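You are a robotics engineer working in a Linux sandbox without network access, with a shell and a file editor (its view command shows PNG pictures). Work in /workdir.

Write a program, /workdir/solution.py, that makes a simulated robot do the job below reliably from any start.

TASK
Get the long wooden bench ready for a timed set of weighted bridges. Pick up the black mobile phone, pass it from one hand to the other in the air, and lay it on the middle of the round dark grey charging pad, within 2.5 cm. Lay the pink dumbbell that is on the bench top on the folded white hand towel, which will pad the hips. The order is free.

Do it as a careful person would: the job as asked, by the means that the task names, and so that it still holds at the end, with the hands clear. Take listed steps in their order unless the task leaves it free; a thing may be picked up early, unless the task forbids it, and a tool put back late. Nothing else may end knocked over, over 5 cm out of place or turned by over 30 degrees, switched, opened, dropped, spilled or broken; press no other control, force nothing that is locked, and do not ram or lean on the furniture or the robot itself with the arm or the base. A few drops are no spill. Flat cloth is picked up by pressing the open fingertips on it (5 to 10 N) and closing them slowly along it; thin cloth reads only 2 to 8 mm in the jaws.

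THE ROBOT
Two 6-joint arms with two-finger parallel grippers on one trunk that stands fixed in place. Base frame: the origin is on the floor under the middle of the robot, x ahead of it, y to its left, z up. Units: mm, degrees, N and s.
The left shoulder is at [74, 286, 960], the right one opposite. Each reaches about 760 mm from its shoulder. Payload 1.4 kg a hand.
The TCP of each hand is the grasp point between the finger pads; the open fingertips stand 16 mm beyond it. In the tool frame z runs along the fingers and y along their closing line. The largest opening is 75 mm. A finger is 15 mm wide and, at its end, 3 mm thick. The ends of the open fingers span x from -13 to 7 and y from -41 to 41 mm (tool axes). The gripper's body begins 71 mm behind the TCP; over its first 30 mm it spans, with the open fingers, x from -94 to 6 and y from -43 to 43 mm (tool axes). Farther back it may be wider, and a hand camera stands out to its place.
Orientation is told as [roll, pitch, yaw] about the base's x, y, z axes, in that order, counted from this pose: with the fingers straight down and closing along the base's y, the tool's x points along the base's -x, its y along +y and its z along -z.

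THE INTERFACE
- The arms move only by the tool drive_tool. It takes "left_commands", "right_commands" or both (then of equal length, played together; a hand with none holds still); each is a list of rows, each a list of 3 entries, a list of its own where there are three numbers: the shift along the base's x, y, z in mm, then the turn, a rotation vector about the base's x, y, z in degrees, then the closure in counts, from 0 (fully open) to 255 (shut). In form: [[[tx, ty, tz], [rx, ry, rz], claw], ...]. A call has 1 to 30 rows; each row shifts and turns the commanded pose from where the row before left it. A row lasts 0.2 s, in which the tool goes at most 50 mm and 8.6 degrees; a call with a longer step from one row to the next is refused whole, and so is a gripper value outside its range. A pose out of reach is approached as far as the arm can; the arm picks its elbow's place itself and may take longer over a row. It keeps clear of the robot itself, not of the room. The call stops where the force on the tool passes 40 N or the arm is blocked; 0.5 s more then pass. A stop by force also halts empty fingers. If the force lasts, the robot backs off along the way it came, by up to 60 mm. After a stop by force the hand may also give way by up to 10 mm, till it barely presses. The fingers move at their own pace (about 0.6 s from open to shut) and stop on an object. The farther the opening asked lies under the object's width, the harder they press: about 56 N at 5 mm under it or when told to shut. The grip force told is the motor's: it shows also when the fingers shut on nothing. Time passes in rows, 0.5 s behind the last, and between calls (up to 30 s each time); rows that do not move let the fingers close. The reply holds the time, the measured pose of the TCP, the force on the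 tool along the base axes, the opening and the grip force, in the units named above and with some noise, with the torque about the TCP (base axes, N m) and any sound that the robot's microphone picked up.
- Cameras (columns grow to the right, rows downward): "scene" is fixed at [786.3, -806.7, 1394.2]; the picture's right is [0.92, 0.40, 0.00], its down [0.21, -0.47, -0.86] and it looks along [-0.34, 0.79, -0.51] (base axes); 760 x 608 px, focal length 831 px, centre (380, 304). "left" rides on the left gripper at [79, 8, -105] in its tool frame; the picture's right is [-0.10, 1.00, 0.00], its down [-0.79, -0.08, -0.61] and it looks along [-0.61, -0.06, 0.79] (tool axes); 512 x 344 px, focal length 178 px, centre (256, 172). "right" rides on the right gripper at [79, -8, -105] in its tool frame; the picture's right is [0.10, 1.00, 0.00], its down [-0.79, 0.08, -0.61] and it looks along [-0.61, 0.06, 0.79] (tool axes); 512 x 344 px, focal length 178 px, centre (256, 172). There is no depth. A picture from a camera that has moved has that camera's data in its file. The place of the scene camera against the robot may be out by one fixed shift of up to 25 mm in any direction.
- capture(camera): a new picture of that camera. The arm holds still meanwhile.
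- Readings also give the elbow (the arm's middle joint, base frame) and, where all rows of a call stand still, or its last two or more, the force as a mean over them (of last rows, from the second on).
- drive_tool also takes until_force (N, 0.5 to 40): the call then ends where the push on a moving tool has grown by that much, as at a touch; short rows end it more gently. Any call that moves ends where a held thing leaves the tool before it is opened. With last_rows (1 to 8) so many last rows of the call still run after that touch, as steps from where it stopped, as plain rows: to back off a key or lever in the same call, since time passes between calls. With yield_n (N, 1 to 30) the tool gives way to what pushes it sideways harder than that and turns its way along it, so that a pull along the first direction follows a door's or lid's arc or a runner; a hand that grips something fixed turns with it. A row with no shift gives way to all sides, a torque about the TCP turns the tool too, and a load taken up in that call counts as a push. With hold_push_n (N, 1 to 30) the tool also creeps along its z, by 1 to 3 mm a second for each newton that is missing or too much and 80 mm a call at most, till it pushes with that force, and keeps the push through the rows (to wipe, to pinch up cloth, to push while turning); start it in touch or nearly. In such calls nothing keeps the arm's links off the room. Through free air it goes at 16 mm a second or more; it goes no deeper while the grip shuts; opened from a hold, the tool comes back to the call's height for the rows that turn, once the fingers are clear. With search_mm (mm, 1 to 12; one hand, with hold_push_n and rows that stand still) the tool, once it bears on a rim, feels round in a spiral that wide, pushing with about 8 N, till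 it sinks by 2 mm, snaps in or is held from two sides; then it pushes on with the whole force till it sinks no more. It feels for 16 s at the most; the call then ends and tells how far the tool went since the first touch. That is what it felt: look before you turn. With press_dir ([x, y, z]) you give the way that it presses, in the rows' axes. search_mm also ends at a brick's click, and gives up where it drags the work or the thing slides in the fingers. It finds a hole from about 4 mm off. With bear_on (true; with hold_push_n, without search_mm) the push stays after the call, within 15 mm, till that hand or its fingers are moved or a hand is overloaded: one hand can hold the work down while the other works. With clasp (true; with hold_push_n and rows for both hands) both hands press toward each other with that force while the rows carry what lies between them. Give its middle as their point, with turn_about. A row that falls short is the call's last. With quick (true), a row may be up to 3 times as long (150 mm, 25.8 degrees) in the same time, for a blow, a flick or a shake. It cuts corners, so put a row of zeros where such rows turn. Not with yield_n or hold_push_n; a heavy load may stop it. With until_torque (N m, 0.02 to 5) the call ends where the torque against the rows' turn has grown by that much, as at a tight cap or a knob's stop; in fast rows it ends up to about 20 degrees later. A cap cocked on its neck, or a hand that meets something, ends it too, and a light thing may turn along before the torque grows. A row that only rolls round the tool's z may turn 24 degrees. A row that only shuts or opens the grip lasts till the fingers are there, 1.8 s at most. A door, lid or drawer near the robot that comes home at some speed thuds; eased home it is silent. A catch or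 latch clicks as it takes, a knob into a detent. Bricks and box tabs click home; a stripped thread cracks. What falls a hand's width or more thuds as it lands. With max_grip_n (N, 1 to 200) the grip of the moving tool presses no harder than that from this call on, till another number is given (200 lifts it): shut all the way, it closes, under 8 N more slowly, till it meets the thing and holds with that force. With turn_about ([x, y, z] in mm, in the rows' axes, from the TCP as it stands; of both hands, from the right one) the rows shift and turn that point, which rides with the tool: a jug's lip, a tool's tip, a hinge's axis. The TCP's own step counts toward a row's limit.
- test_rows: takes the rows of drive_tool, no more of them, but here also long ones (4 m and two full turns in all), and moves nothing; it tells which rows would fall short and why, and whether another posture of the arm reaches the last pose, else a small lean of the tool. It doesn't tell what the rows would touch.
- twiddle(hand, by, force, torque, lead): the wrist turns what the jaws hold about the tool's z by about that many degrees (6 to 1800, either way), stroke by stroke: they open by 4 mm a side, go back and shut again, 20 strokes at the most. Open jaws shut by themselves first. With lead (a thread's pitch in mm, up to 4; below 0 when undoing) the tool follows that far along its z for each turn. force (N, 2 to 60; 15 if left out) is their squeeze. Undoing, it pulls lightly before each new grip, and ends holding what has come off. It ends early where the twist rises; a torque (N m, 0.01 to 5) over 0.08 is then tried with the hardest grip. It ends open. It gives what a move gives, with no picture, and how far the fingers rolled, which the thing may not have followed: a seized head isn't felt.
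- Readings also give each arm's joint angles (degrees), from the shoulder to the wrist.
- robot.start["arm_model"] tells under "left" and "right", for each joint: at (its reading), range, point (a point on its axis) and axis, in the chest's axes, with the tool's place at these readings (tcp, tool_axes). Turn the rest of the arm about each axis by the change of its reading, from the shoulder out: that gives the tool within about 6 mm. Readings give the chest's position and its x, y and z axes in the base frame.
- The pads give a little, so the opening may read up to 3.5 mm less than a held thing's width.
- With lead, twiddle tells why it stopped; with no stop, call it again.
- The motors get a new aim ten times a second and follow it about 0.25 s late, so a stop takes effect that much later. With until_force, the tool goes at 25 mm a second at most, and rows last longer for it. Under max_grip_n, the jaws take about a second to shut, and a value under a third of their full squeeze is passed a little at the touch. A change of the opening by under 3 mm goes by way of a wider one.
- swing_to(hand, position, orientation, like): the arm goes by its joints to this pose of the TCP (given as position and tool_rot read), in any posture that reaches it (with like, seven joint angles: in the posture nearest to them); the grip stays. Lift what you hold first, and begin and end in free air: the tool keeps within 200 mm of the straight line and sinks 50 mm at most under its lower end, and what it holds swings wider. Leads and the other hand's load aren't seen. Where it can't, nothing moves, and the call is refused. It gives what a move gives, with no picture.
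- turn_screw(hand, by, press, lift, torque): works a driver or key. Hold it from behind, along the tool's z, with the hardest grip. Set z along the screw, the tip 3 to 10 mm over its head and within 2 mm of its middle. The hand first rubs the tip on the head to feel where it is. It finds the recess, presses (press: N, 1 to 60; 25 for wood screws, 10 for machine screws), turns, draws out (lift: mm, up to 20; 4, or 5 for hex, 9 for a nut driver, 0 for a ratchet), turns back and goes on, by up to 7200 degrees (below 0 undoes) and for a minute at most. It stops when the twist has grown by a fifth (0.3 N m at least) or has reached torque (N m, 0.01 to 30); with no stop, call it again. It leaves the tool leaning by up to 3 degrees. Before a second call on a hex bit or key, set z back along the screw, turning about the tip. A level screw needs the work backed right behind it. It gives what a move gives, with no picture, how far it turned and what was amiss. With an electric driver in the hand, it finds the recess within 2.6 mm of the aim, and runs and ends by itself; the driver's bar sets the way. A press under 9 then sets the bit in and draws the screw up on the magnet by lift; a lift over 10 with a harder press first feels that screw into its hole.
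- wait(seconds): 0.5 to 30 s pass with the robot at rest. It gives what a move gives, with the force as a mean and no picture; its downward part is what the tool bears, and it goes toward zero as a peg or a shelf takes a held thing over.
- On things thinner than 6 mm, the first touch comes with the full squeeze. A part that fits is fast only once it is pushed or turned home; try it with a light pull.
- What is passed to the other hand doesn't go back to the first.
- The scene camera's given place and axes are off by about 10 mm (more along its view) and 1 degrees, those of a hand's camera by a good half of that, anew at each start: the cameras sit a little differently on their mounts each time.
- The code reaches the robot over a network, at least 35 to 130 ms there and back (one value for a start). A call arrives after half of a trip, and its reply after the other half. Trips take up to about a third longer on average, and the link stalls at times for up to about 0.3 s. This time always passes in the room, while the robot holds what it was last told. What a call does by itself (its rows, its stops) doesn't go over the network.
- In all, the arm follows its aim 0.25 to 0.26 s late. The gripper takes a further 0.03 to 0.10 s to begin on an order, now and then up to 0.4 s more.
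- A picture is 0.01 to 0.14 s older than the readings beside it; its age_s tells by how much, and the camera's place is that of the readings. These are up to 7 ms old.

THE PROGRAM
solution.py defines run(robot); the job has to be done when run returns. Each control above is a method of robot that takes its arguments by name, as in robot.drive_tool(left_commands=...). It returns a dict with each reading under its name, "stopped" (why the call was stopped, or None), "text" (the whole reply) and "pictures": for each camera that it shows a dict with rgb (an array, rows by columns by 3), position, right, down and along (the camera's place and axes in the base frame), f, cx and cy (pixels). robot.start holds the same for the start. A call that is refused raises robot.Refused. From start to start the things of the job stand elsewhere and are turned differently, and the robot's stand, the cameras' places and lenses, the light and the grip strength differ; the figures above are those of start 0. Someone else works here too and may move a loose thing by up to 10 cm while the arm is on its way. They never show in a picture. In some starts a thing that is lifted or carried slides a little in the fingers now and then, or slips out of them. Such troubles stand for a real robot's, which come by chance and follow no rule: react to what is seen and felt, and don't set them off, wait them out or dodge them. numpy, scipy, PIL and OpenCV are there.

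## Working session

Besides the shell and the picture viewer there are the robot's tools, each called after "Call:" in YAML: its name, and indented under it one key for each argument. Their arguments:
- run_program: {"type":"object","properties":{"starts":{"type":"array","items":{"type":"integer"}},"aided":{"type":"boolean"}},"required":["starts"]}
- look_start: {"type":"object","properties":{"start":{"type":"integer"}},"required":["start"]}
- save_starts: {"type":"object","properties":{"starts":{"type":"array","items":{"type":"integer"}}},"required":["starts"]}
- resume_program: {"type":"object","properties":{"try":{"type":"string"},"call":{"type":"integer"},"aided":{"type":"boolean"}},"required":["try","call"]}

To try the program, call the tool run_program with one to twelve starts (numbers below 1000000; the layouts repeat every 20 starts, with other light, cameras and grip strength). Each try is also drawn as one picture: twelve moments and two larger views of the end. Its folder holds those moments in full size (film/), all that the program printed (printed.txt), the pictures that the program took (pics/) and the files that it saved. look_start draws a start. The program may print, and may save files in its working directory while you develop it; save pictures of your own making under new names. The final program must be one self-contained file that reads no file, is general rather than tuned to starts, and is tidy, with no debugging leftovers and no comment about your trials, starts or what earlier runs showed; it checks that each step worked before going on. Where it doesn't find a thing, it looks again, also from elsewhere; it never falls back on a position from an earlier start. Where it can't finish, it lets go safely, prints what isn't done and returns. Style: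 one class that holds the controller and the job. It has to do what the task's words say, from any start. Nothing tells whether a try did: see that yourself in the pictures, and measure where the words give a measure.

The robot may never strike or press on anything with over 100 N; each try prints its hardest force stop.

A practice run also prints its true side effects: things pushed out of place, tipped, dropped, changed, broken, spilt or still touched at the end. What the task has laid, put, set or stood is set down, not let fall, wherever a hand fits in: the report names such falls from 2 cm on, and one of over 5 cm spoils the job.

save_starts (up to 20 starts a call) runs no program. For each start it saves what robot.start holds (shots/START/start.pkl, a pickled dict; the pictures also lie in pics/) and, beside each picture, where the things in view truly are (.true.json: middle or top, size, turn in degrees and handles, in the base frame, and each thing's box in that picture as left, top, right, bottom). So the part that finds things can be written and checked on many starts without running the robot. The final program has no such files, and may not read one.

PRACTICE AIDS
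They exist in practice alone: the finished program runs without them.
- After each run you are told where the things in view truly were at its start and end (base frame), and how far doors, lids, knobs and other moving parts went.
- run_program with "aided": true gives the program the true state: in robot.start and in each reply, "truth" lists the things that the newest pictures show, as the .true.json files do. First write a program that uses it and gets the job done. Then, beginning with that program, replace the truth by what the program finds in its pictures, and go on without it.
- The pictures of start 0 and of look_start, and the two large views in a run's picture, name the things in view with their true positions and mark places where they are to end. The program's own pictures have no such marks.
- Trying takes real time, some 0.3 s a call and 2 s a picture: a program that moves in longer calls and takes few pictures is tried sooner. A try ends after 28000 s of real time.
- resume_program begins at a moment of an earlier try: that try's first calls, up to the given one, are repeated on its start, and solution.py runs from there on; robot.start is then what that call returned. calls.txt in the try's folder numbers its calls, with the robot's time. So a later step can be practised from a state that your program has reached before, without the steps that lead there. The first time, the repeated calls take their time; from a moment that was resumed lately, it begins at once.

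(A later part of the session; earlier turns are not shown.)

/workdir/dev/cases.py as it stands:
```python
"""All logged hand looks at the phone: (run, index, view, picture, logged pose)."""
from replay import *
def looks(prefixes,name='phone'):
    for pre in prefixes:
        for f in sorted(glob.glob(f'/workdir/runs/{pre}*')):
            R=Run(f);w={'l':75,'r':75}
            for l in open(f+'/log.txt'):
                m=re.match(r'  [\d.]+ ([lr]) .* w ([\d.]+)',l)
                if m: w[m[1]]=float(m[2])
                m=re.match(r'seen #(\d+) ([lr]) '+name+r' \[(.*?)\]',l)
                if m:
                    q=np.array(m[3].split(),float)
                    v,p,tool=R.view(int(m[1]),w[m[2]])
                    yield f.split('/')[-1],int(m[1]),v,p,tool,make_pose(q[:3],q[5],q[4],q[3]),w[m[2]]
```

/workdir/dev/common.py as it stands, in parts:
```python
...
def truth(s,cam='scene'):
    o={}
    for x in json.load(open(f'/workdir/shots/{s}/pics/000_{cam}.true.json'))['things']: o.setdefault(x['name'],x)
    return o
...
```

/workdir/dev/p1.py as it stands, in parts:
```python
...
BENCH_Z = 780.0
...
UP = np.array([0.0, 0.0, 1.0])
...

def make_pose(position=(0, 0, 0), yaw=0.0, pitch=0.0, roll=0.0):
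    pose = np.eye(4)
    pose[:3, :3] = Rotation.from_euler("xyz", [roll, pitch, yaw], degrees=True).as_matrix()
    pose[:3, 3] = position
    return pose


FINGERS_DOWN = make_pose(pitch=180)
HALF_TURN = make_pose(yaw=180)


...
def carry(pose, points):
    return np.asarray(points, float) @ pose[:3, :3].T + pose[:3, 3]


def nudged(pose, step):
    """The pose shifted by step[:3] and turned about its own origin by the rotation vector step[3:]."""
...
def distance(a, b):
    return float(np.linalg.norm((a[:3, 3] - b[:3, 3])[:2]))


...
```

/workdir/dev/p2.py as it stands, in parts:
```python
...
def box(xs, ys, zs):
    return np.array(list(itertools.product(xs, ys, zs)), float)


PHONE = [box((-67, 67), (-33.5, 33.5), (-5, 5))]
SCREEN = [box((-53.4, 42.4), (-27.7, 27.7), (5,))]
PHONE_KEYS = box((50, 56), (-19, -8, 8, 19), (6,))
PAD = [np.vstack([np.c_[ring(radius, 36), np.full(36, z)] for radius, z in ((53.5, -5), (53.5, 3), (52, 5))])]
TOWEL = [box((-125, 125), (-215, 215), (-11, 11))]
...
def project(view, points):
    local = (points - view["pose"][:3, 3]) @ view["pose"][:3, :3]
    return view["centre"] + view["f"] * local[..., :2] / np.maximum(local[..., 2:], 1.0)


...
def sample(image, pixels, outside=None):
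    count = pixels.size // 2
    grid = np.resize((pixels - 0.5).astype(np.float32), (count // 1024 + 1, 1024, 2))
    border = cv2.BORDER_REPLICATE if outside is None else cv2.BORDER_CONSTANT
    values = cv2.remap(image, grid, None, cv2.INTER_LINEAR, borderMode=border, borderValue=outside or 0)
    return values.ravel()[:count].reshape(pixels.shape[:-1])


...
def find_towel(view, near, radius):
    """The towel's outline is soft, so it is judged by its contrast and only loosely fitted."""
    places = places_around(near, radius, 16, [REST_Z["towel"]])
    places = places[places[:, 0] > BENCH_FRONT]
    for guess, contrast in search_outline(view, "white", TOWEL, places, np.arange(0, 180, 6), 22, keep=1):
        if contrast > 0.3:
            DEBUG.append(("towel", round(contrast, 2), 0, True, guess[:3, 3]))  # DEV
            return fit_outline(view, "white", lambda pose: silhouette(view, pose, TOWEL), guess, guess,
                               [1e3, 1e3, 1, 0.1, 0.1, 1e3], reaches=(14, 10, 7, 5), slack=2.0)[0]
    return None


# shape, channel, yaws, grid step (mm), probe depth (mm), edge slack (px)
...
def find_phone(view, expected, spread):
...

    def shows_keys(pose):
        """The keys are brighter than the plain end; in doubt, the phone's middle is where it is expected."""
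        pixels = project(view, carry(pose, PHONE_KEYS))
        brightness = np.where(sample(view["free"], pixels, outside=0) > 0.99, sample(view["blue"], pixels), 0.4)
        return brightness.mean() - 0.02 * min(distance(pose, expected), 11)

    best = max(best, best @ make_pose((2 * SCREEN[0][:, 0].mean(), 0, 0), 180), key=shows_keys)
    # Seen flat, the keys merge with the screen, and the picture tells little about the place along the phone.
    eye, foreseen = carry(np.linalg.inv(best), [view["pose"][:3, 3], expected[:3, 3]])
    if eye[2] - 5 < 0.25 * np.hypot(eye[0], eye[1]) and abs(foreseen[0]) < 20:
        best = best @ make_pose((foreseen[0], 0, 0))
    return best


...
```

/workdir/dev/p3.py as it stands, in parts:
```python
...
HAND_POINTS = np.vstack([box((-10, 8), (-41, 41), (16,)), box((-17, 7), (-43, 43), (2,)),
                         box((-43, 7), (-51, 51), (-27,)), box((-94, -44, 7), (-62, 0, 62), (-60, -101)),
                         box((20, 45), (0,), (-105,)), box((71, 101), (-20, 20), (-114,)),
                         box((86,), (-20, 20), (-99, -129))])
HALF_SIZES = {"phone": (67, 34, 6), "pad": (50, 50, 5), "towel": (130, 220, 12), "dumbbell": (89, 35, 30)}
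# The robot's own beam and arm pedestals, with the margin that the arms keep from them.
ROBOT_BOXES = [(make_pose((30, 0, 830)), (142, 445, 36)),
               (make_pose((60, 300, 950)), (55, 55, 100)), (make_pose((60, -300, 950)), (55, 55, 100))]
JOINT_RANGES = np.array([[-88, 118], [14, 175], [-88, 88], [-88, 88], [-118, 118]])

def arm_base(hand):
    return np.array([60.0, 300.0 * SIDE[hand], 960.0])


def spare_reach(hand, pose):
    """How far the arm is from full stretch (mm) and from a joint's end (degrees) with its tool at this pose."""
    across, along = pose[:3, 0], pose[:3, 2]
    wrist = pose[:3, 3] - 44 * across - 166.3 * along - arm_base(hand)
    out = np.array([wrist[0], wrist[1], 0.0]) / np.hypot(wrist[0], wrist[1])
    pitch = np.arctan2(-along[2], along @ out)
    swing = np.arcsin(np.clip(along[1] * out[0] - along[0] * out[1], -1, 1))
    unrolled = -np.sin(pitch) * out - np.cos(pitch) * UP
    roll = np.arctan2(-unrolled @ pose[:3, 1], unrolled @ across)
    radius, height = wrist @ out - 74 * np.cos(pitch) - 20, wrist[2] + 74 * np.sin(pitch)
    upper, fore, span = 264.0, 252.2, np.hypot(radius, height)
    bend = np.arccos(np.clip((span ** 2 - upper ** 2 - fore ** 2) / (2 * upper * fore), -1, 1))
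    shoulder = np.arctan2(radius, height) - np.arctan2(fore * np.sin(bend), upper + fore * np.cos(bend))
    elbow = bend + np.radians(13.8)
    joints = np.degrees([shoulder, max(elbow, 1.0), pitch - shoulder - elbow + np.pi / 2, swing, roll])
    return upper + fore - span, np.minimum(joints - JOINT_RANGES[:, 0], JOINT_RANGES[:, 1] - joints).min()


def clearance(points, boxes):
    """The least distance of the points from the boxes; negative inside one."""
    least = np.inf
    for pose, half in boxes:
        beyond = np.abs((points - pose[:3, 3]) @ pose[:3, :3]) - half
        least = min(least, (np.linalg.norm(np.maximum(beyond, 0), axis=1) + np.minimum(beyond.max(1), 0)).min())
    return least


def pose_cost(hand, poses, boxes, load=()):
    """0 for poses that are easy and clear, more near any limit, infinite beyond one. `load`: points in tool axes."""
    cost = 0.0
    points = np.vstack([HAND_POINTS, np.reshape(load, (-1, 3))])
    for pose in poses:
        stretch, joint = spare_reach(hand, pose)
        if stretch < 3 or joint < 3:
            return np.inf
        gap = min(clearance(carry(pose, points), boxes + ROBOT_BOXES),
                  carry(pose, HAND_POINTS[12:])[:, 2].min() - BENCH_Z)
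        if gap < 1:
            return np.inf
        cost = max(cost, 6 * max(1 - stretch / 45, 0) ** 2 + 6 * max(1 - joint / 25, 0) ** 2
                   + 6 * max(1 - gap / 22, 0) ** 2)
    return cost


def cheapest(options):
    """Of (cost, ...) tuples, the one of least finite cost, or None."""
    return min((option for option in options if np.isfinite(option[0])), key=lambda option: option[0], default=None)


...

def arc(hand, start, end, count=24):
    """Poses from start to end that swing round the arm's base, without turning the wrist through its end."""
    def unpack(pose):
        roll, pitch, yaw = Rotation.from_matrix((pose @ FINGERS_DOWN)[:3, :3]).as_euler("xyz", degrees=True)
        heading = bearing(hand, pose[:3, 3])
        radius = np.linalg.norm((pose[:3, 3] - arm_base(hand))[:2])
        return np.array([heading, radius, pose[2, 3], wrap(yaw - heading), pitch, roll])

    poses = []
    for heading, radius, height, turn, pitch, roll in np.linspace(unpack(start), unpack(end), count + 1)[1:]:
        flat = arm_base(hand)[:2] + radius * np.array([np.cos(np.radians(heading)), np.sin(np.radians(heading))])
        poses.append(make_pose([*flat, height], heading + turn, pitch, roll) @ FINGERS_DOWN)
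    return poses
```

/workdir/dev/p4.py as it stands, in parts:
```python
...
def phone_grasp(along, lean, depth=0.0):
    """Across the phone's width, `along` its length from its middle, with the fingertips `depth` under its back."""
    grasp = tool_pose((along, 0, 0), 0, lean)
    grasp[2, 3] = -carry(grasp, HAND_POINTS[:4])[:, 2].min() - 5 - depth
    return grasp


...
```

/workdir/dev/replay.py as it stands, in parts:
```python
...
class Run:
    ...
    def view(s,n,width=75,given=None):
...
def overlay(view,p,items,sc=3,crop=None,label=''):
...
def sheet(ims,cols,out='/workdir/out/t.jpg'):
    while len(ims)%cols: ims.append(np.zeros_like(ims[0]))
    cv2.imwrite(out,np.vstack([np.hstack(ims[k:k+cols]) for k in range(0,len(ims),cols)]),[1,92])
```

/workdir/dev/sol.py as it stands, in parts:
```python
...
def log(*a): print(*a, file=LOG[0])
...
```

```bash
cd /workdir/dev; cat common.py; cat test_plan.py; python3 - <<'EOF'
from common import *
import numpy as np
for s in range(20):
    t=truth(s);g=lambda k:np.array(t[k].get('centre') or t[k]['top'])[:2]
    p,c=g('mobile phone'),g('charging pad')
    d=lambda q,y:int(np.hypot(q[0]-60,q[1]-y))
    print(s,'phone',p,t['mobile phone'].get('yaw'),'L',d(p,300),'R',d(p,-300),'| pad',c,'L',d(c,300),'R',d(c,-300),'| towel',g('hand towel'))
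EOF
grep -h -o "right hand out of reach.*\|left hand out of reach.*" ../runs/011_start1[58]/log.txt | cut -c1-330 | sed -n '1p;4p;7p;9p;22p;30p'
```

```text
import pickle, json, numpy as np, cv2
np.set_printoptions(precision=2,suppress=True,linewidth=200)
def start(s): return pickle.load(open(f'/workdir/shots/{s}/start.pkl','rb'))
def truth(s,cam='scene'):
    o={}
    for x in json.load(open(f'/workdir/shots/{s}/pics/000_{cam}.true.json'))['things']: o.setdefault(x['name'],x)
    return o
def loadpic(path):
    c=json.load(open(path[:-4]+'.json')); c={k:(np.array(v) if isinstance(v,list) else v) for k,v in c.items()}
    c['rgb']=cv2.imread(path)[:,:,::-1].copy(); return c
def proj(c,P):
    d=np.asarray(P,float)-c['position']; z=d@c['along']
    return np.stack([c['cx']+c['f']*(d@c['right'])/z,c['cy']+c['f']*(d@c['down'])/z],-1)
def ortho(c,centre,yaw,z,hw,hh,res):
    xs=(np.arange(int(2*hw*res))+.5)/res-hw; ys=hh-(np.arange(int(2*hh*res))+.5)/res
    X,Y=np.meshgrid(xs,ys);a=np.radians(yaw)
    P=np.stack([centre[0]+X*np.cos(a)-Y*np.sin(a),centre[1]+X*np.sin(a)+Y*np.cos(a),np.full_like(X,z)],-1)
    uv=(proj(c,P)-.5).astype(np.float32)
    return cv2.remap(c['rgb'],uv[...,0],uv[...,1],cv2.INTER_CUBIC)
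import sys,time
from common import *
import sol
from sol import *
def job_for(s):
    t=truth(s);j=BenchJob.__new__(BenchJob);j.things={};j.first_places={};j.receiver=None;j.held={}
    yaw=t['charging pad']['yaw']
    for n,k in [('towel','hand towel'),('pad','charging pad'),('phone','mobile phone'),('dumbbell','dumbbell')]:
        j.note(n,make_pose(t[k].get('centre') or t[k]['top'],t[k].get('yaw',yaw)))
    return j
if __name__=='__main__':
  for s in map(int,sys.argv[1:] or range(20)):
    j=job_for(s);t0=time.time()
    p=j.plan_dumbbell();line=f'{s:2d} '
    if p:
        d=j.plan_dumbbell_drop(p[1],p[3]);line+=f'db {p[1]:5s} {p[0]:4.1f} lean/roll {describe(p[3])[[4,3]].round()} off {distance(d[1],j.things["towel"]):3.0f} yaw {yaw_of(d[1]):4.0f}'
        j.note('dumbbell',d[1])
    line+=f' {time.time()-t0:.0f}s |';t0=time.time()
    p=j.plan_phone()
    if p:
        line+=f' {p[1]} {p[0]:4.1f} {describe(p[3])[[0,4]].round()} {p[4] if isinstance(p[4],str) else "shift"}'
        if isinstance(p[4],str):
            c=cheapest(j.laying_options(OTHER[p[1]],3));m=j.plan_meeting(p[1],p[3],c[1]);l=j.plan_laying(OTHER[p[1]],c[1])
            line+=f' meet {m[0]:.1f} {m[1][:2,3].round()} {yaw_of(m[1]):.0f} lay {l[0]:.1f} lean {-describe(c[1])[4]:.0f} turn {yaw_of(l[1])-bearing(OTHER[p[1]],j.things["pad"][:3,3]):.0f} short {distance(l[1],j.things["pad"]):.0f} gap {carry(m[2] @ p[3], HAND_POINTS)[:, 0].min() - carry(c[1], HAND_POINTS)[:, 0].max():.0f}'
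    print(line,f'{time.time()-t0:.0f}s',flush=True)
0 phone [ 443. -282.] 0.0 L 696 R 383 | pad [630. -80.] L 685 R 610 | towel [560. 220.]
1 phone [ 451. -234.] 0.0 L 661 R 396 | pad [580. -80.] L 644 R 564 | towel [510. 220.]
2 phone [ 550. -182.] 0.0 L 687 R 504 | pad [630. -80.] L 685 R 610 | towel [560. 220.]
3 phone [ 442. -162.] 0.0 L 599 R 406 | pad [630. -30.] L 658 R 630 | towel [560. 270.]
4 phone [ 392. -205.] 0.0 L 604 R 345 | pad [630.  20.] L 635 R 653 | towel [560. 320.]
5 phone [ 349. -167.] 0.0 L 549 R 318 | pad [630. -80.] L 685 R 610 | towel [560. 220.]
6 phone [ 307. -198.] 0.0 L 555 R 267 | pad [580. -30.] L 615 R 585 | towel [510. 270.]
7 phone [419.  57.] 45.0 L 433 R 506 | pad [502. 318.] L 442 R 759 | towel [240. 481.]
8 phone [ 294. -104.] 0.0 L 466 R 305 | pad [580. -30.] L 615 R 585 | towel [510. 270.]
9 phone [ 436. -231.] 0.0 L 650 R 382 | pad [630. -80.] L 685 R 610 | towel [560. 220.]
10 phone [ 494. -138.] 0.0 L 616 R 463 | pad [630. -30.] L 658 R 630 | towel [560. 270.]
11 phone [ 442. -318.] 0.0 L 726 R 382 | pad [ 630. -130.] L 714 R 594 | towel [560. 170.]
12 phone [ 488. -214.] 0.0 L 668 R 436 | pad [630. -80.] L 685 R 610 | towel [560. 220.]
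13 phone [ 315. -245.] 0.0 L 601 R 260 | pad [580. -30.] L 615 R 585 | towel [510. 270.]
14 phone [ 459. -220.] 0.0 L 655 R 406 | pad [630. -80.] L 685 R 610 | towel [560. 220.]
15 phone [ 360. -171.] 0.0 L 558 R 326 | pad [630. -30.] L 658 R 630 | towel [560. 270.]
16 phone [ 422. -222.] 0.0 L 635 R 370 | pad [630. -80.] L 685 R 610 | towel [560. 220.]
17 phone [434. 235.] 45.0 L 379 R 652 | pad [537. 424.] L 492 R 867 | towel [275. 587.]
18 phone [ 434. -217.] 0.0 L 638 R 383 | pad [630. -80.] L 685 R 610 | towel [560. 220.]
19 phone [ 324. -176.] 0.0 L 544 R 291 | pad [580. -80.] L 644 R 564 | towel [510. 220.]
left hand out of reach, approached as far as the arm can: row 21 (row 21: joint 4 at its end (1 is at the shoulder); short by 10.0 mm and 2.0 degrees)
right hand out of reach, approached as far as the arm can: row 21 (row 21: joint 4 at its end (1 is at the shoulder); short by 11.0 mm and 6.0 degrees)
right hand out of reach, approached as far as the arm can: row 1 (row 1: the arm would meet the other arm; short by 7.0 mm and 4.0 degrees)
right hand out of reach, approached as far as the arm can: row 2 (row 2: the arm would meet the other arm; short by 6.0 mm and 4.0 degrees)
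left hand out of reach, approached as far as the arm can: row 2 (row 2: the arm is stretched; short by 9.0 mm and 3.0 degrees)
left hand out of reach, approached as far as the arm can: row 3 (row 3: the arm is stretched; short by 10.0 mm and 0.0 degrees)
```

```bash
cd /workdir/dev; cat > t1.py <<'EOF'
from replay import *
rows=[]
for f in sorted(glob.glob('/workdir/runs/0[01][0-9]_*/log.txt')):
    best=None
    for l in open(f):
        m=re.match(r'  [\d.]+ ([lr]) \[.*?\] at \[(.*?)\] \[(.*?)\]',l)
        if not m: continue
        p=np.array(m[2].split(),float);r=np.array(m[3].split(),float);hand={'l':'left','r':'right'}[m[1]]
        s=spare_reach(hand,make_pose(p,r[2],r[1],r[0])@FINGERS_DOWN)
        if 'stretched' in l: print('   ',f[14:26],hand,p,r,np.round(s,1),l.split('short by')[-1].strip())
        elif best is None or s[0]<best[0]: best=s+(hand,)
    print(f[14:26],np.round(best[:2],1),best[2])
for lean in (39,42,45,48,52):
    for turn in (0,15,25):
        g=phone_grasp(-54,lean,3)
        print(lean,turn,[round(spare_reach('left',make_pose((60+d,300,795),turn)@g)[0]) for d in (640,660,685,714)],'camera low',round(carry(make_pose((0,0,795))@g,HAND_POINTS[12:])[:,2].min()),end=' | ')
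    print()
EOF
python3 t1.py
```

```text
Traceback (most recent call last):
  File "/workdir/dev/t1.py", line 12, in <module>
    print(f[14:26],np.round(best[:2],1),best[2])
                            ~~~~^^^^
TypeError: 'NoneType' object is not subscriptable
```

```bash
cd /workdir/dev; sed -i "s#'/workdir/runs/0\[01\]\[0-9\]_\*/log.txt')#'/workdir/runs/00[89]_*/log.txt')+glob.glob('/workdir/runs/01*/log.txt')#" t1.py; python3 t1.py
```

```text
008_start1/l [38.4 39.3] left
    008_start2/l left [597.  -61.7 882.3] [  1. -42. -35.] [ 0.1 40.6] 8.0 mm and 0.0 degrees)
008_start2/l [-1.  38.9] left
008_start3/l [11.7 36.3] right
008_start4/l [10.8  3.7] right
009_start10/ [25.5 43.3] left
009_start5/l [-1.1 36.6] left
009_start6/l [24.2  7.3] left
009_start7/l [25.6 25.3] right
009_start8/l [51.9  0.3] right
009_start9/l [ 2.6 43.3] left
    010_start11/ left [ 592.7 -102.6  881.7] [  1. -47. -38.] [ 0.6 43.3] 9.0 mm and 0.0 degrees)
010_start11/ [ 0.6 43.3] left
010_start12/ [ 5.  43.3] left
010_start13/ [63.2 22.8] left
    010_start14/ left [590.9 -55.6 908.9] [ -0. -42. -28.] [ 0.2 37.4] 5.0 mm and 0.0 degrees)
010_start14/ [ 0.6 39.8] left
010_start6/l [23.8  7.4] left
011_start13/ [50.7 45.1] left
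011_start15/ [0.8 4.8] left
011_start16/ [20.9 43.3] left
011_start17/ [25.2 38.3] right
    011_start18/ left [552.5 -55.7 861.8] [  1. -34. -10.] [-1.3 27.7] 3.0 mm and 1.0 degrees)
    011_start18/ left [561.2 -63.4 892.1] [ -2. -38.  -7.] [-2.2 29.4] 8.0 mm and 1.0 degrees)
    011_start18/ left [548.5 -54.2 852.2] [  1. -33.  -9.] [ 0.3 29.2] 7.0 mm and 2.0 degrees)
    011_start18/ left [554.4 -59.2 879.7] [ -1. -36.  -8.] [ 0.3 30.1] 8.0 mm and 0.0 degrees)
    011_start18/ left [553.2 -58.4 880.9] [ -1. -36.  -7.] [ 0.5 30.3] 8.0 mm and 5.0 degrees)
    011_start18/ left [542.8 -50.7 848.2] [  2. -32.  -8.] [ 0.9 29.2] 5.0 mm and 2.0 degrees)
    011_start18/ left [552.6 -59.8 881.1] [ -1. -36.  -5.] [-1.8 27.1] 8.0 mm and 3.0 degrees)
    011_start18/ left [551.5 -58.5 879.9] [ -0. -36.  -6.] [-1.2 27. ] 5.0 mm and 2.0 degrees)
    011_start18/ left [548.4 -55.6 869.5] [  1. -35.  -7.] [ 0.8 30. ] 6.0 mm and 2.0 degrees)
    011_start18/ left [557.  -61.3 894.2] [ -2. -38.  -6.] [ 0.7 31.7] 5.0 mm and 1.0 degrees)
    011_start18/ left [566.  -54.2 905.6] [ -3. -38.  -9.] [-0.7 29.1] 9.0 mm and 3.0 degrees)
    011_start18/ left [558.4 -52.1 879.5] [ -1. -35. -10.] [-0.5 27.9] 8.0 mm and 2.0 degrees)
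    011_start18/ left [561.2 -54.8 888.3] [ -2. -37.  -9.] [ 2.1 34.6] 8.0 mm and 2.0 degrees)
    011_start18/ left [559.8 -53.6 882.3] [ -1. -36.  -9.] [-0.1 28.4] 10.0 mm and 1.0 degrees)
    011_start18/ left [559.3 -53.7 880.2] [ -1. -36.  -9.] [ 0.8 31.8] 11.0 mm and 1.0 degrees)
    011_start18/ left [562.3 -55.5 881.5] [ -2. -37.  -9.] [ 2.8 36.1] 6.0 mm and 0.0 degrees)
    011_start18/ left [564.9 -56.3 875.4] [ -2. -37.  -8.] [ 1.2 34.6] 6.0 mm and 0.0 degrees)
    011_start18/ left [566.6 -57.3 853.2] [ -1. -36.  -8.] [-0.9 31.5] 9.0 mm and 0.0 degrees)
    011_start18/ left [563.9 -54.4 821.5] [  0. -34.  -9.] [ 0.5 35.3] 10.0 mm and 0.0 degrees)
    011_start18/ left [576.6 -63.  839.8] [ -2. -38.  -7.] [-0.7 35.6] 10.0 mm and 1.0 degrees)
011_start18/ [ 1.  38.7] left
011_start19/ [33.9 43.3] left
39 0 [63, 44, 19, -10] camera low 827 | 39 15 [57, 37, 12, -17] camera low 827 | 39 25 [45, 25, 0, -28] camera low 827 | 
42 0 [75, 55, 30, 2] camera low 820 | 42 15 [68, 48, 23, -5] camera low 820 | 42 25 [55, 35, 11, -18] camera low 820 | 
45 0 [87, 67, 42, 13] camera low 813 | 45 15 [79, 59, 34, 6] camera low 813 | 45 25 [65, 46, 21, -8] camera low 813 | 
48 0 [98, 78, 53, 24] camera low 805 | 48 15 [90, 70, 45, 16] camera low 805 | 48 25 [75, 56, 31, 2] camera low 805 | 
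52 0 [112, 92, 67, 38] camera low 794 | 52 15 [103, 83, 58, 30] camera low 794 | 52 25 [88, 68, 44, 15] camera low 794 | 
```

```bash
cd /workdir/dev; cat > t1.py <<'EOF'
from cases import *
ims=[];prev=None
for run,k,v,p,tool,pose,w in looks(['011_start15']):
    if k in (48,49,54):
        turned=pose@make_pose((2*SCREEN[0][:,0].mean(),0,0),180)
        print(k,[sample(v['blue'],project(v,carry(q,PHONE_KEYS))).round(2) for q in (pose,turned)],[round(distance(q,prev),1) for q in (pose,turned)])
        ims.append(overlay(v,p,[(pose,SCREEN,(0,255,0)),(pose,PHONE_KEYS,(0,0,255)),(turned,PHONE_KEYS,(255,0,0)),(pose,PHONE,(0,255,255))],4,(440,400),run+' '+str(k)))
    prev=pose
sheet(ims,3)
EOF
python3 t1.py
```

```text
48 [array([1. , 1. , 0.6, 0.5, 1. , 1. , 0.6, 0.5], dtype=float32), array([0.5, 0.5, 0.9, 1. , 0.5, 0.6, 1. , 1.1], dtype=float32)] [2.4, 13.4]
49 [array([0.4, 0.5, 1.1, 1.6, 0.5, 0.6, 1.2, 1.6], dtype=float32), array([0.6, 0.6, 0.7, 0.5, 0.5, 0.6, 0.6, 0.5], dtype=float32)] [13.6, 4.5]
54 [array([0.5, 0.6, 1.3, 1.6, 0.5, 0.6, 1.3, 1.6], dtype=float32), array([0.6, 0.6, 0.7, 0.6, 0.6, 0.5, 0.7, 0.5], dtype=float32)] [13.9, 4.4]
```

View /workdir/out/t.jpg

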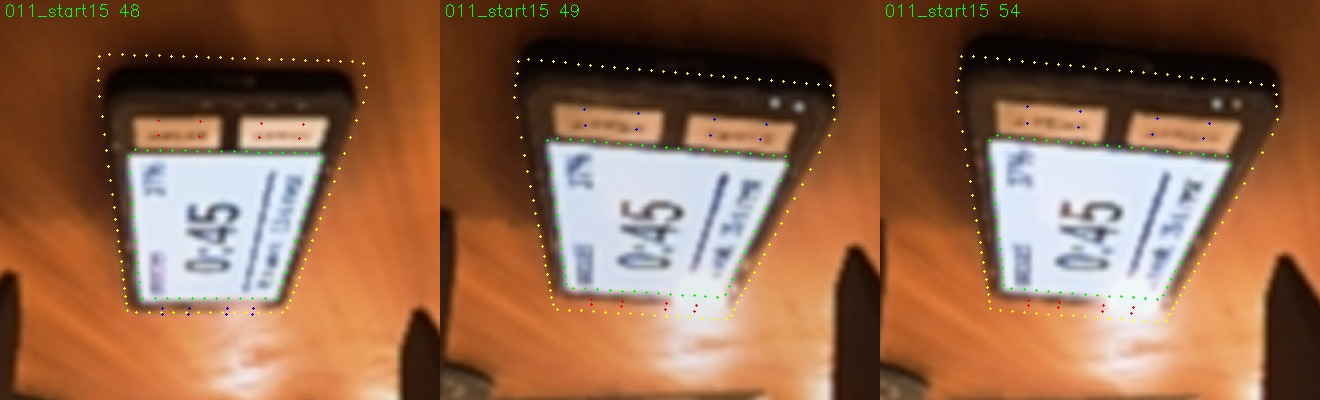

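```bash
cd /workdir/dev; cat > t1.py <<'EOF'
from cases import *
import collections
xs=np.arange(-58,62,.4);ys=np.arange(34,-34,-.4)
G=np.stack([*np.meshgrid(xs,ys),np.full((len(ys),len(xs)),5.)],-1)
S=collections.defaultdict(list);acc=collections.defaultdict(list)
def bar(v,q,y):
    line=lambda y:sample(v['dark'],project(v,carry(q,box(np.arange(-40,30,3),(y,),(5,)))))
    return np.median(line(y))-np.median(line(-y))
for run,k,v,p,tool,pose,w in looks(['008','009_start[15789]','010_start1[124]','010_start6','011']):
    eye=carry(np.linalg.inv(pose),v['pose'][:3,3])
    if eye[2]>.6*np.hypot(*eye[:2]): acc[run].append(-80*sample(v['dark'],project(v,carry(pose,G))))
    S[run].append([k]+[bar(v,pose,y) for y in (-12,-13,-14,-15,-16)])
ims=[]
for run,a in acc.items():
    im=cv2.cvtColor(np.median(a,0).clip(0,255).astype(np.uint8),cv2.COLOR_GRAY2BGR);cv2.putText(im,run,(4,12),0,.4,(0,255,0));ims.append(im)
sheet(ims[:12],4)
for run,r in S.items():
    r=np.array(r);print(run,len(r),(100*np.median(r[:,1:],0)).round(),'worst',(100*np.sort(r[:,3])[:4]).round(),r[np.argsort(r[:,3])[:4],0])
EOF
python3 t1.py
```

```text
008_start1 18 [30. 78. 70. 25.  2.] worst [31. 33. 45. 48.] [25. 14. 22. 23.]
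008_start2 18 [ -1.  61. 109.  65.   4.] worst [75. 79. 82. 94.] [ 9.  8. 12. 10.]
008_start3 23 [ 8. 43. 77. 54.  7.] worst [-58. -44.  32.  34.] [29. 28. 30. 31.]
008_start4 32 [20. 79. 92. 40.  2.] worst [61. 68. 71. 73.] [29. 26. 37. 36.]
009_start10 28 [13. 63. 65. 30. -2.] worst [-68.  39.  46.  48.] [32. 26. 33.  9.]
009_start5 36 [ 4. 37. 87. 89. 26.] worst [-93. -35.   6.  10.] [47. 46. 39. 28.]
009_start7 16 [ 4. 33. 81. 55. 11.] worst [53. 74. 75. 75.] [19. 22. 18.  8.]
009_start8 22 [  5.  51. 118.  69.  19.] worst [-180.  -54.   38.   43.] [10. 27. 30. 24.]
009_start9 17 [ 11.  67. 100.  51.   1.] worst [60. 65. 76. 76.] [15.  9. 23. 24.]
010_start11 26 [ 18.  87. 119.  65.  11.] worst [52. 57. 62. 77.] [11. 31. 37.  9.]
010_start12 24 [-6.  3. 88. 85. 16.] worst [-119. -110. -102.  -99.] [31. 32. 33. 35.]
010_start14 19 [20. 69. 67. 31.  5.] worst [36. 52. 54. 55.] [21. 18. 28. 20.]
010_start6 20 [13. 51. 67. 48. 10.] worst [44. 48. 50. 51.] [27. 28. 24. 20.]
011_start13 21 [ 28. 132.  81.  37.   1.] worst [53. 60. 63. 67.] [29. 14. 32. 37.]
011_start15 40 [ 9. 61. 83. 62. 15.] worst [-92. -86. -85. -84.] [54. 74. 59. 69.]
011_start16 18 [ 6. 34. 65. 58. 12.] worst [30. 35. 36. 46.] [30. 32. 22. 33.]
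011_start17 16 [ 3. 27. 62. 47. 15.] worst [37. 42. 45. 47.] [22. 17. 16. 15.]
011_start18 27 [ 3. 39. 92. 72.  9.] worst [ 0. 41. 42. 75.] [34. 37. 23. 35.]
011_start19 16 [21. 75. 85. 37.  2.] worst [48. 50. 57. 59.] [20. 24. 21. 23.]
```

View /workdir/out/t.jpg

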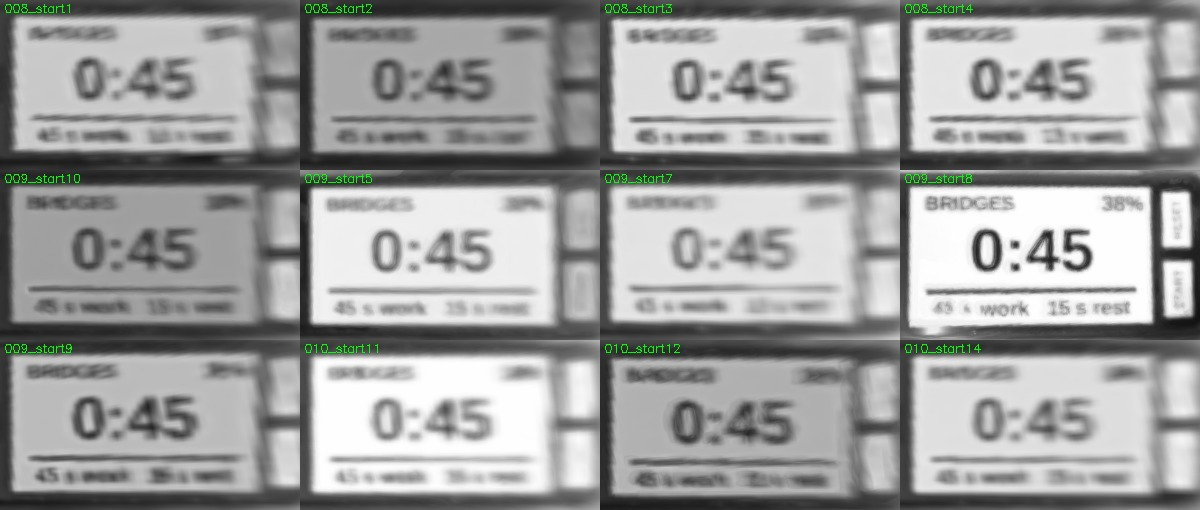

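```bash
cd /workdir/dev; mkdir -p old; cp p1.py p2.py p3.py p4.py old/; python3 - <<'EOF'
def sub(f,a,b):
    p=open(f).read(); assert p.count(a)==1,(f,a,p.count(a)); open(f,'w').write(p.replace(a,b))
def between(f,a,b,new):
    p=open(f).read(); i=p.index(a); j=p.index(b,i) if b else len(p); open(f,'w').write(p[:i]+new+p[j:])
# ---- p1
between('p1.py','def make_pose(','FINGERS_DOWN =','''def make_pose(position=(0, 0, 0), yaw=0.0, pitch=0.0, roll=0.0):
    angles = np.radians([yaw, pitch, roll])
    (cy, cp, cr), (sy, sp, sr) = np.cos(angles), np.sin(angles)
    return np.array([[cy * cp, cy * sp * sr - sy * cr, cy * sp * cr + sy * sr, position[0]],
                     [sy * cp, sy * sp * sr + cy * cr, sy * sp * cr - cy * sr, position[1]],
                     [-sp, cp * sr, cp * cr, position[2]],
                     [0.0, 0.0, 0.0, 1.0]])


''')
# ---- p2
sub('p2.py','''PHONE_KEYS = box((50, 56), (-19, -8, 8, 19), (6,))
''','''SCREEN_BAR = box((-40, -31, -22, -13, -4, 5, 14, 23, 32), (-15, -14, -13), (5,)).reshape(-1, 3, 3)
''')
between('p2.py','    def shows_keys(pose):','    # Seen flat','''    def bar_darkness(pose):
        return np.median(sample(view["dark"], project(view, carry(pose, SCREEN_BAR))), axis=0).max()

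    # The bar printed along one side of the screen tells which end is which.
    best = max(best, best @ make_pose((2 * SCREEN[0][:, 0].mean(), 0, 0), 180), key=bar_darkness)
''')
sub('p2.py','''        return None

    def bar_darkness''','''        return None

    def bar_darkness''')
# ---- p3
between('p3.py','def spare_reach(','def clearance(','''def arm_terms(hand, pose):
    """A tool pose as the arm sees it: the wrist's heading, radius and height, and the hand's pitch, swing and roll."""
    wrist = pose @ TOOL_TO_WRIST
    x, y, height = wrist[:3, 3] - arm_base(hand)
    heading = np.degrees(np.arctan2(y, x))
    turn = make_pose(yaw=-heading) @ wrist
    angles = np.arctan2(-turn[2, 0], turn[0, 0]), np.arcsin(turn[1, 0]), np.arctan2(-turn[1, 2], turn[1, 1])
    return np.array([heading, np.hypot(x, y), height, *np.degrees(angles)])


def pose_from_terms(hand, heading, radius, height, pitch, swing, roll):
    return (make_pose(arm_base(hand), heading) @ make_pose((radius, 0, height), pitch=pitch)
            @ make_pose(yaw=swing, roll=roll) @ np.linalg.inv(TOOL_TO_WRIST))


def spare_reach(hand, pose):
    """How far the arm is from full stretch (mm) and from a joint's end (degrees) with its tool at this pose."""
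    _, radius, height, pitch, swing, roll = arm_terms(hand, pose)
    radius, height = radius - 74 * np.cos(np.radians(pitch)) - 20, height + 74 * np.sin(np.radians(pitch))
    upper, fore, span = 264.0, 252.2, np.hypot(radius, height)
    bend = np.arccos(min((span ** 2 - upper ** 2 - fore ** 2) / (2 * upper * fore), 1.0))
    shoulder = np.degrees(np.arctan2(radius, height) - np.arctan2(fore * np.sin(bend), upper + fore * np.cos(bend)))
    elbow = np.degrees(bend) + 13.8
    joints = np.array([shoulder, max(elbow, 60), pitch - shoulder - elbow + 90, swing, roll])
    return upper + fore - span, np.minimum(joints - JOINT_RANGES[:, 0], JOINT_RANGES[:, 1] - joints).min()


''')
sub('p3.py','''JOINT_RANGES =''','''TOOL_TO_WRIST = make_pose((-44, 0, -166.3), pitch=-90)
JOINT_RANGES =''')
between('p3.py','def pose_cost(','def cheapest(','''def margin_cost(margin, least, ample):
    """0 for an ample margin, more for a narrow one, infinite under the least."""
    return np.inf if margin < least else 6 * max(1 - margin / ample, 0) ** 2


def reach_cost(hand, poses):
    stretch, joint = np.min([spare_reach(hand, pose) for pose in poses], axis=0)
    return margin_cost(stretch, 4, 50) + margin_cost(joint, 3, 25)


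def room_cost(poses, boxes, load=()):
    """For the hand, and the points of its load (tool axes), against the boxes, the robot and the bench."""
    shape = np.vstack([HAND_POINTS, np.reshape(load, (-1, 3))])
    points = np.array([carry(pose, shape) for pose in poses])
    over_bench = points[:, FINGERTIP_POINTS:len(HAND_POINTS), 2].min() - BENCH_Z
    return margin_cost(min(clearance(points.reshape(-1, 3), boxes + ROBOT_BOXES), over_bench), 1, 22)


def pose_cost(hand, poses, boxes, load=()):
    cost = reach_cost(hand, poses)
    return cost + room_cost(poses, boxes, load) if np.isfinite(cost) else cost


''')
sub('p3.py','''HALF_SIZES =''','''FINGERTIP_POINTS = 12
HALF_SIZES =''')
between('p3.py','def arc(',None,'''def arc(hand, start, end, load=(), count=24):
    """Poses from start to end along which the joints turn evenly, lifted where the hand or its load would dip."""
    shape = np.vstack([HAND_POINTS, np.reshape(load, (-1, 3))])
    poses = [pose_from_terms(hand, *terms) for terms in np.linspace(arm_terms(hand, start), arm_terms(hand, end), count)]
    lowest = np.array([carry(pose, shape)[:, 2].min() for pose in poses])
    dips = np.maximum(np.linspace(lowest[0], lowest[-1], count) - lowest, 0)
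    return [nudged(pose, dip * UP) for pose, dip in zip(poses, dips)][1:]

''')
EOF
cat > t1.py <<'EOF'
import numpy as np
old={};new={}
exec(open('old/p1.py').read()+open('old/p2.py').read()+open('old/p3.py').read(),old)
exec(open('p1.py').read()+open('p2.py').read()+open('p3.py').read(),new)
rng=np.random.default_rng(0);e=[]
for _ in range(500):
    a=[*rng.uniform([300,-300,800],[650,300,950])];k=rng.uniform([-120,-45,-20],[120,45,20])
    p=new['make_pose'](a,*k)@new['FINGERS_DOWN'];q=old['make_pose'](a,*k)@old['FINGERS_DOWN']
    e.append([np.abs(p-q).max(),*np.abs(np.subtract(new['spare_reach']('left',p),old['spare_reach']('left',p))),np.abs(new['pose_from_terms']('left',*new['arm_terms']('left',p))-p).max()])
print(np.max(e,0))
EOF
python3 t1.py
```

```text
[5.55111512e-16 2.27373675e-13 2.70422049e+00 2.27373675e-13]
```

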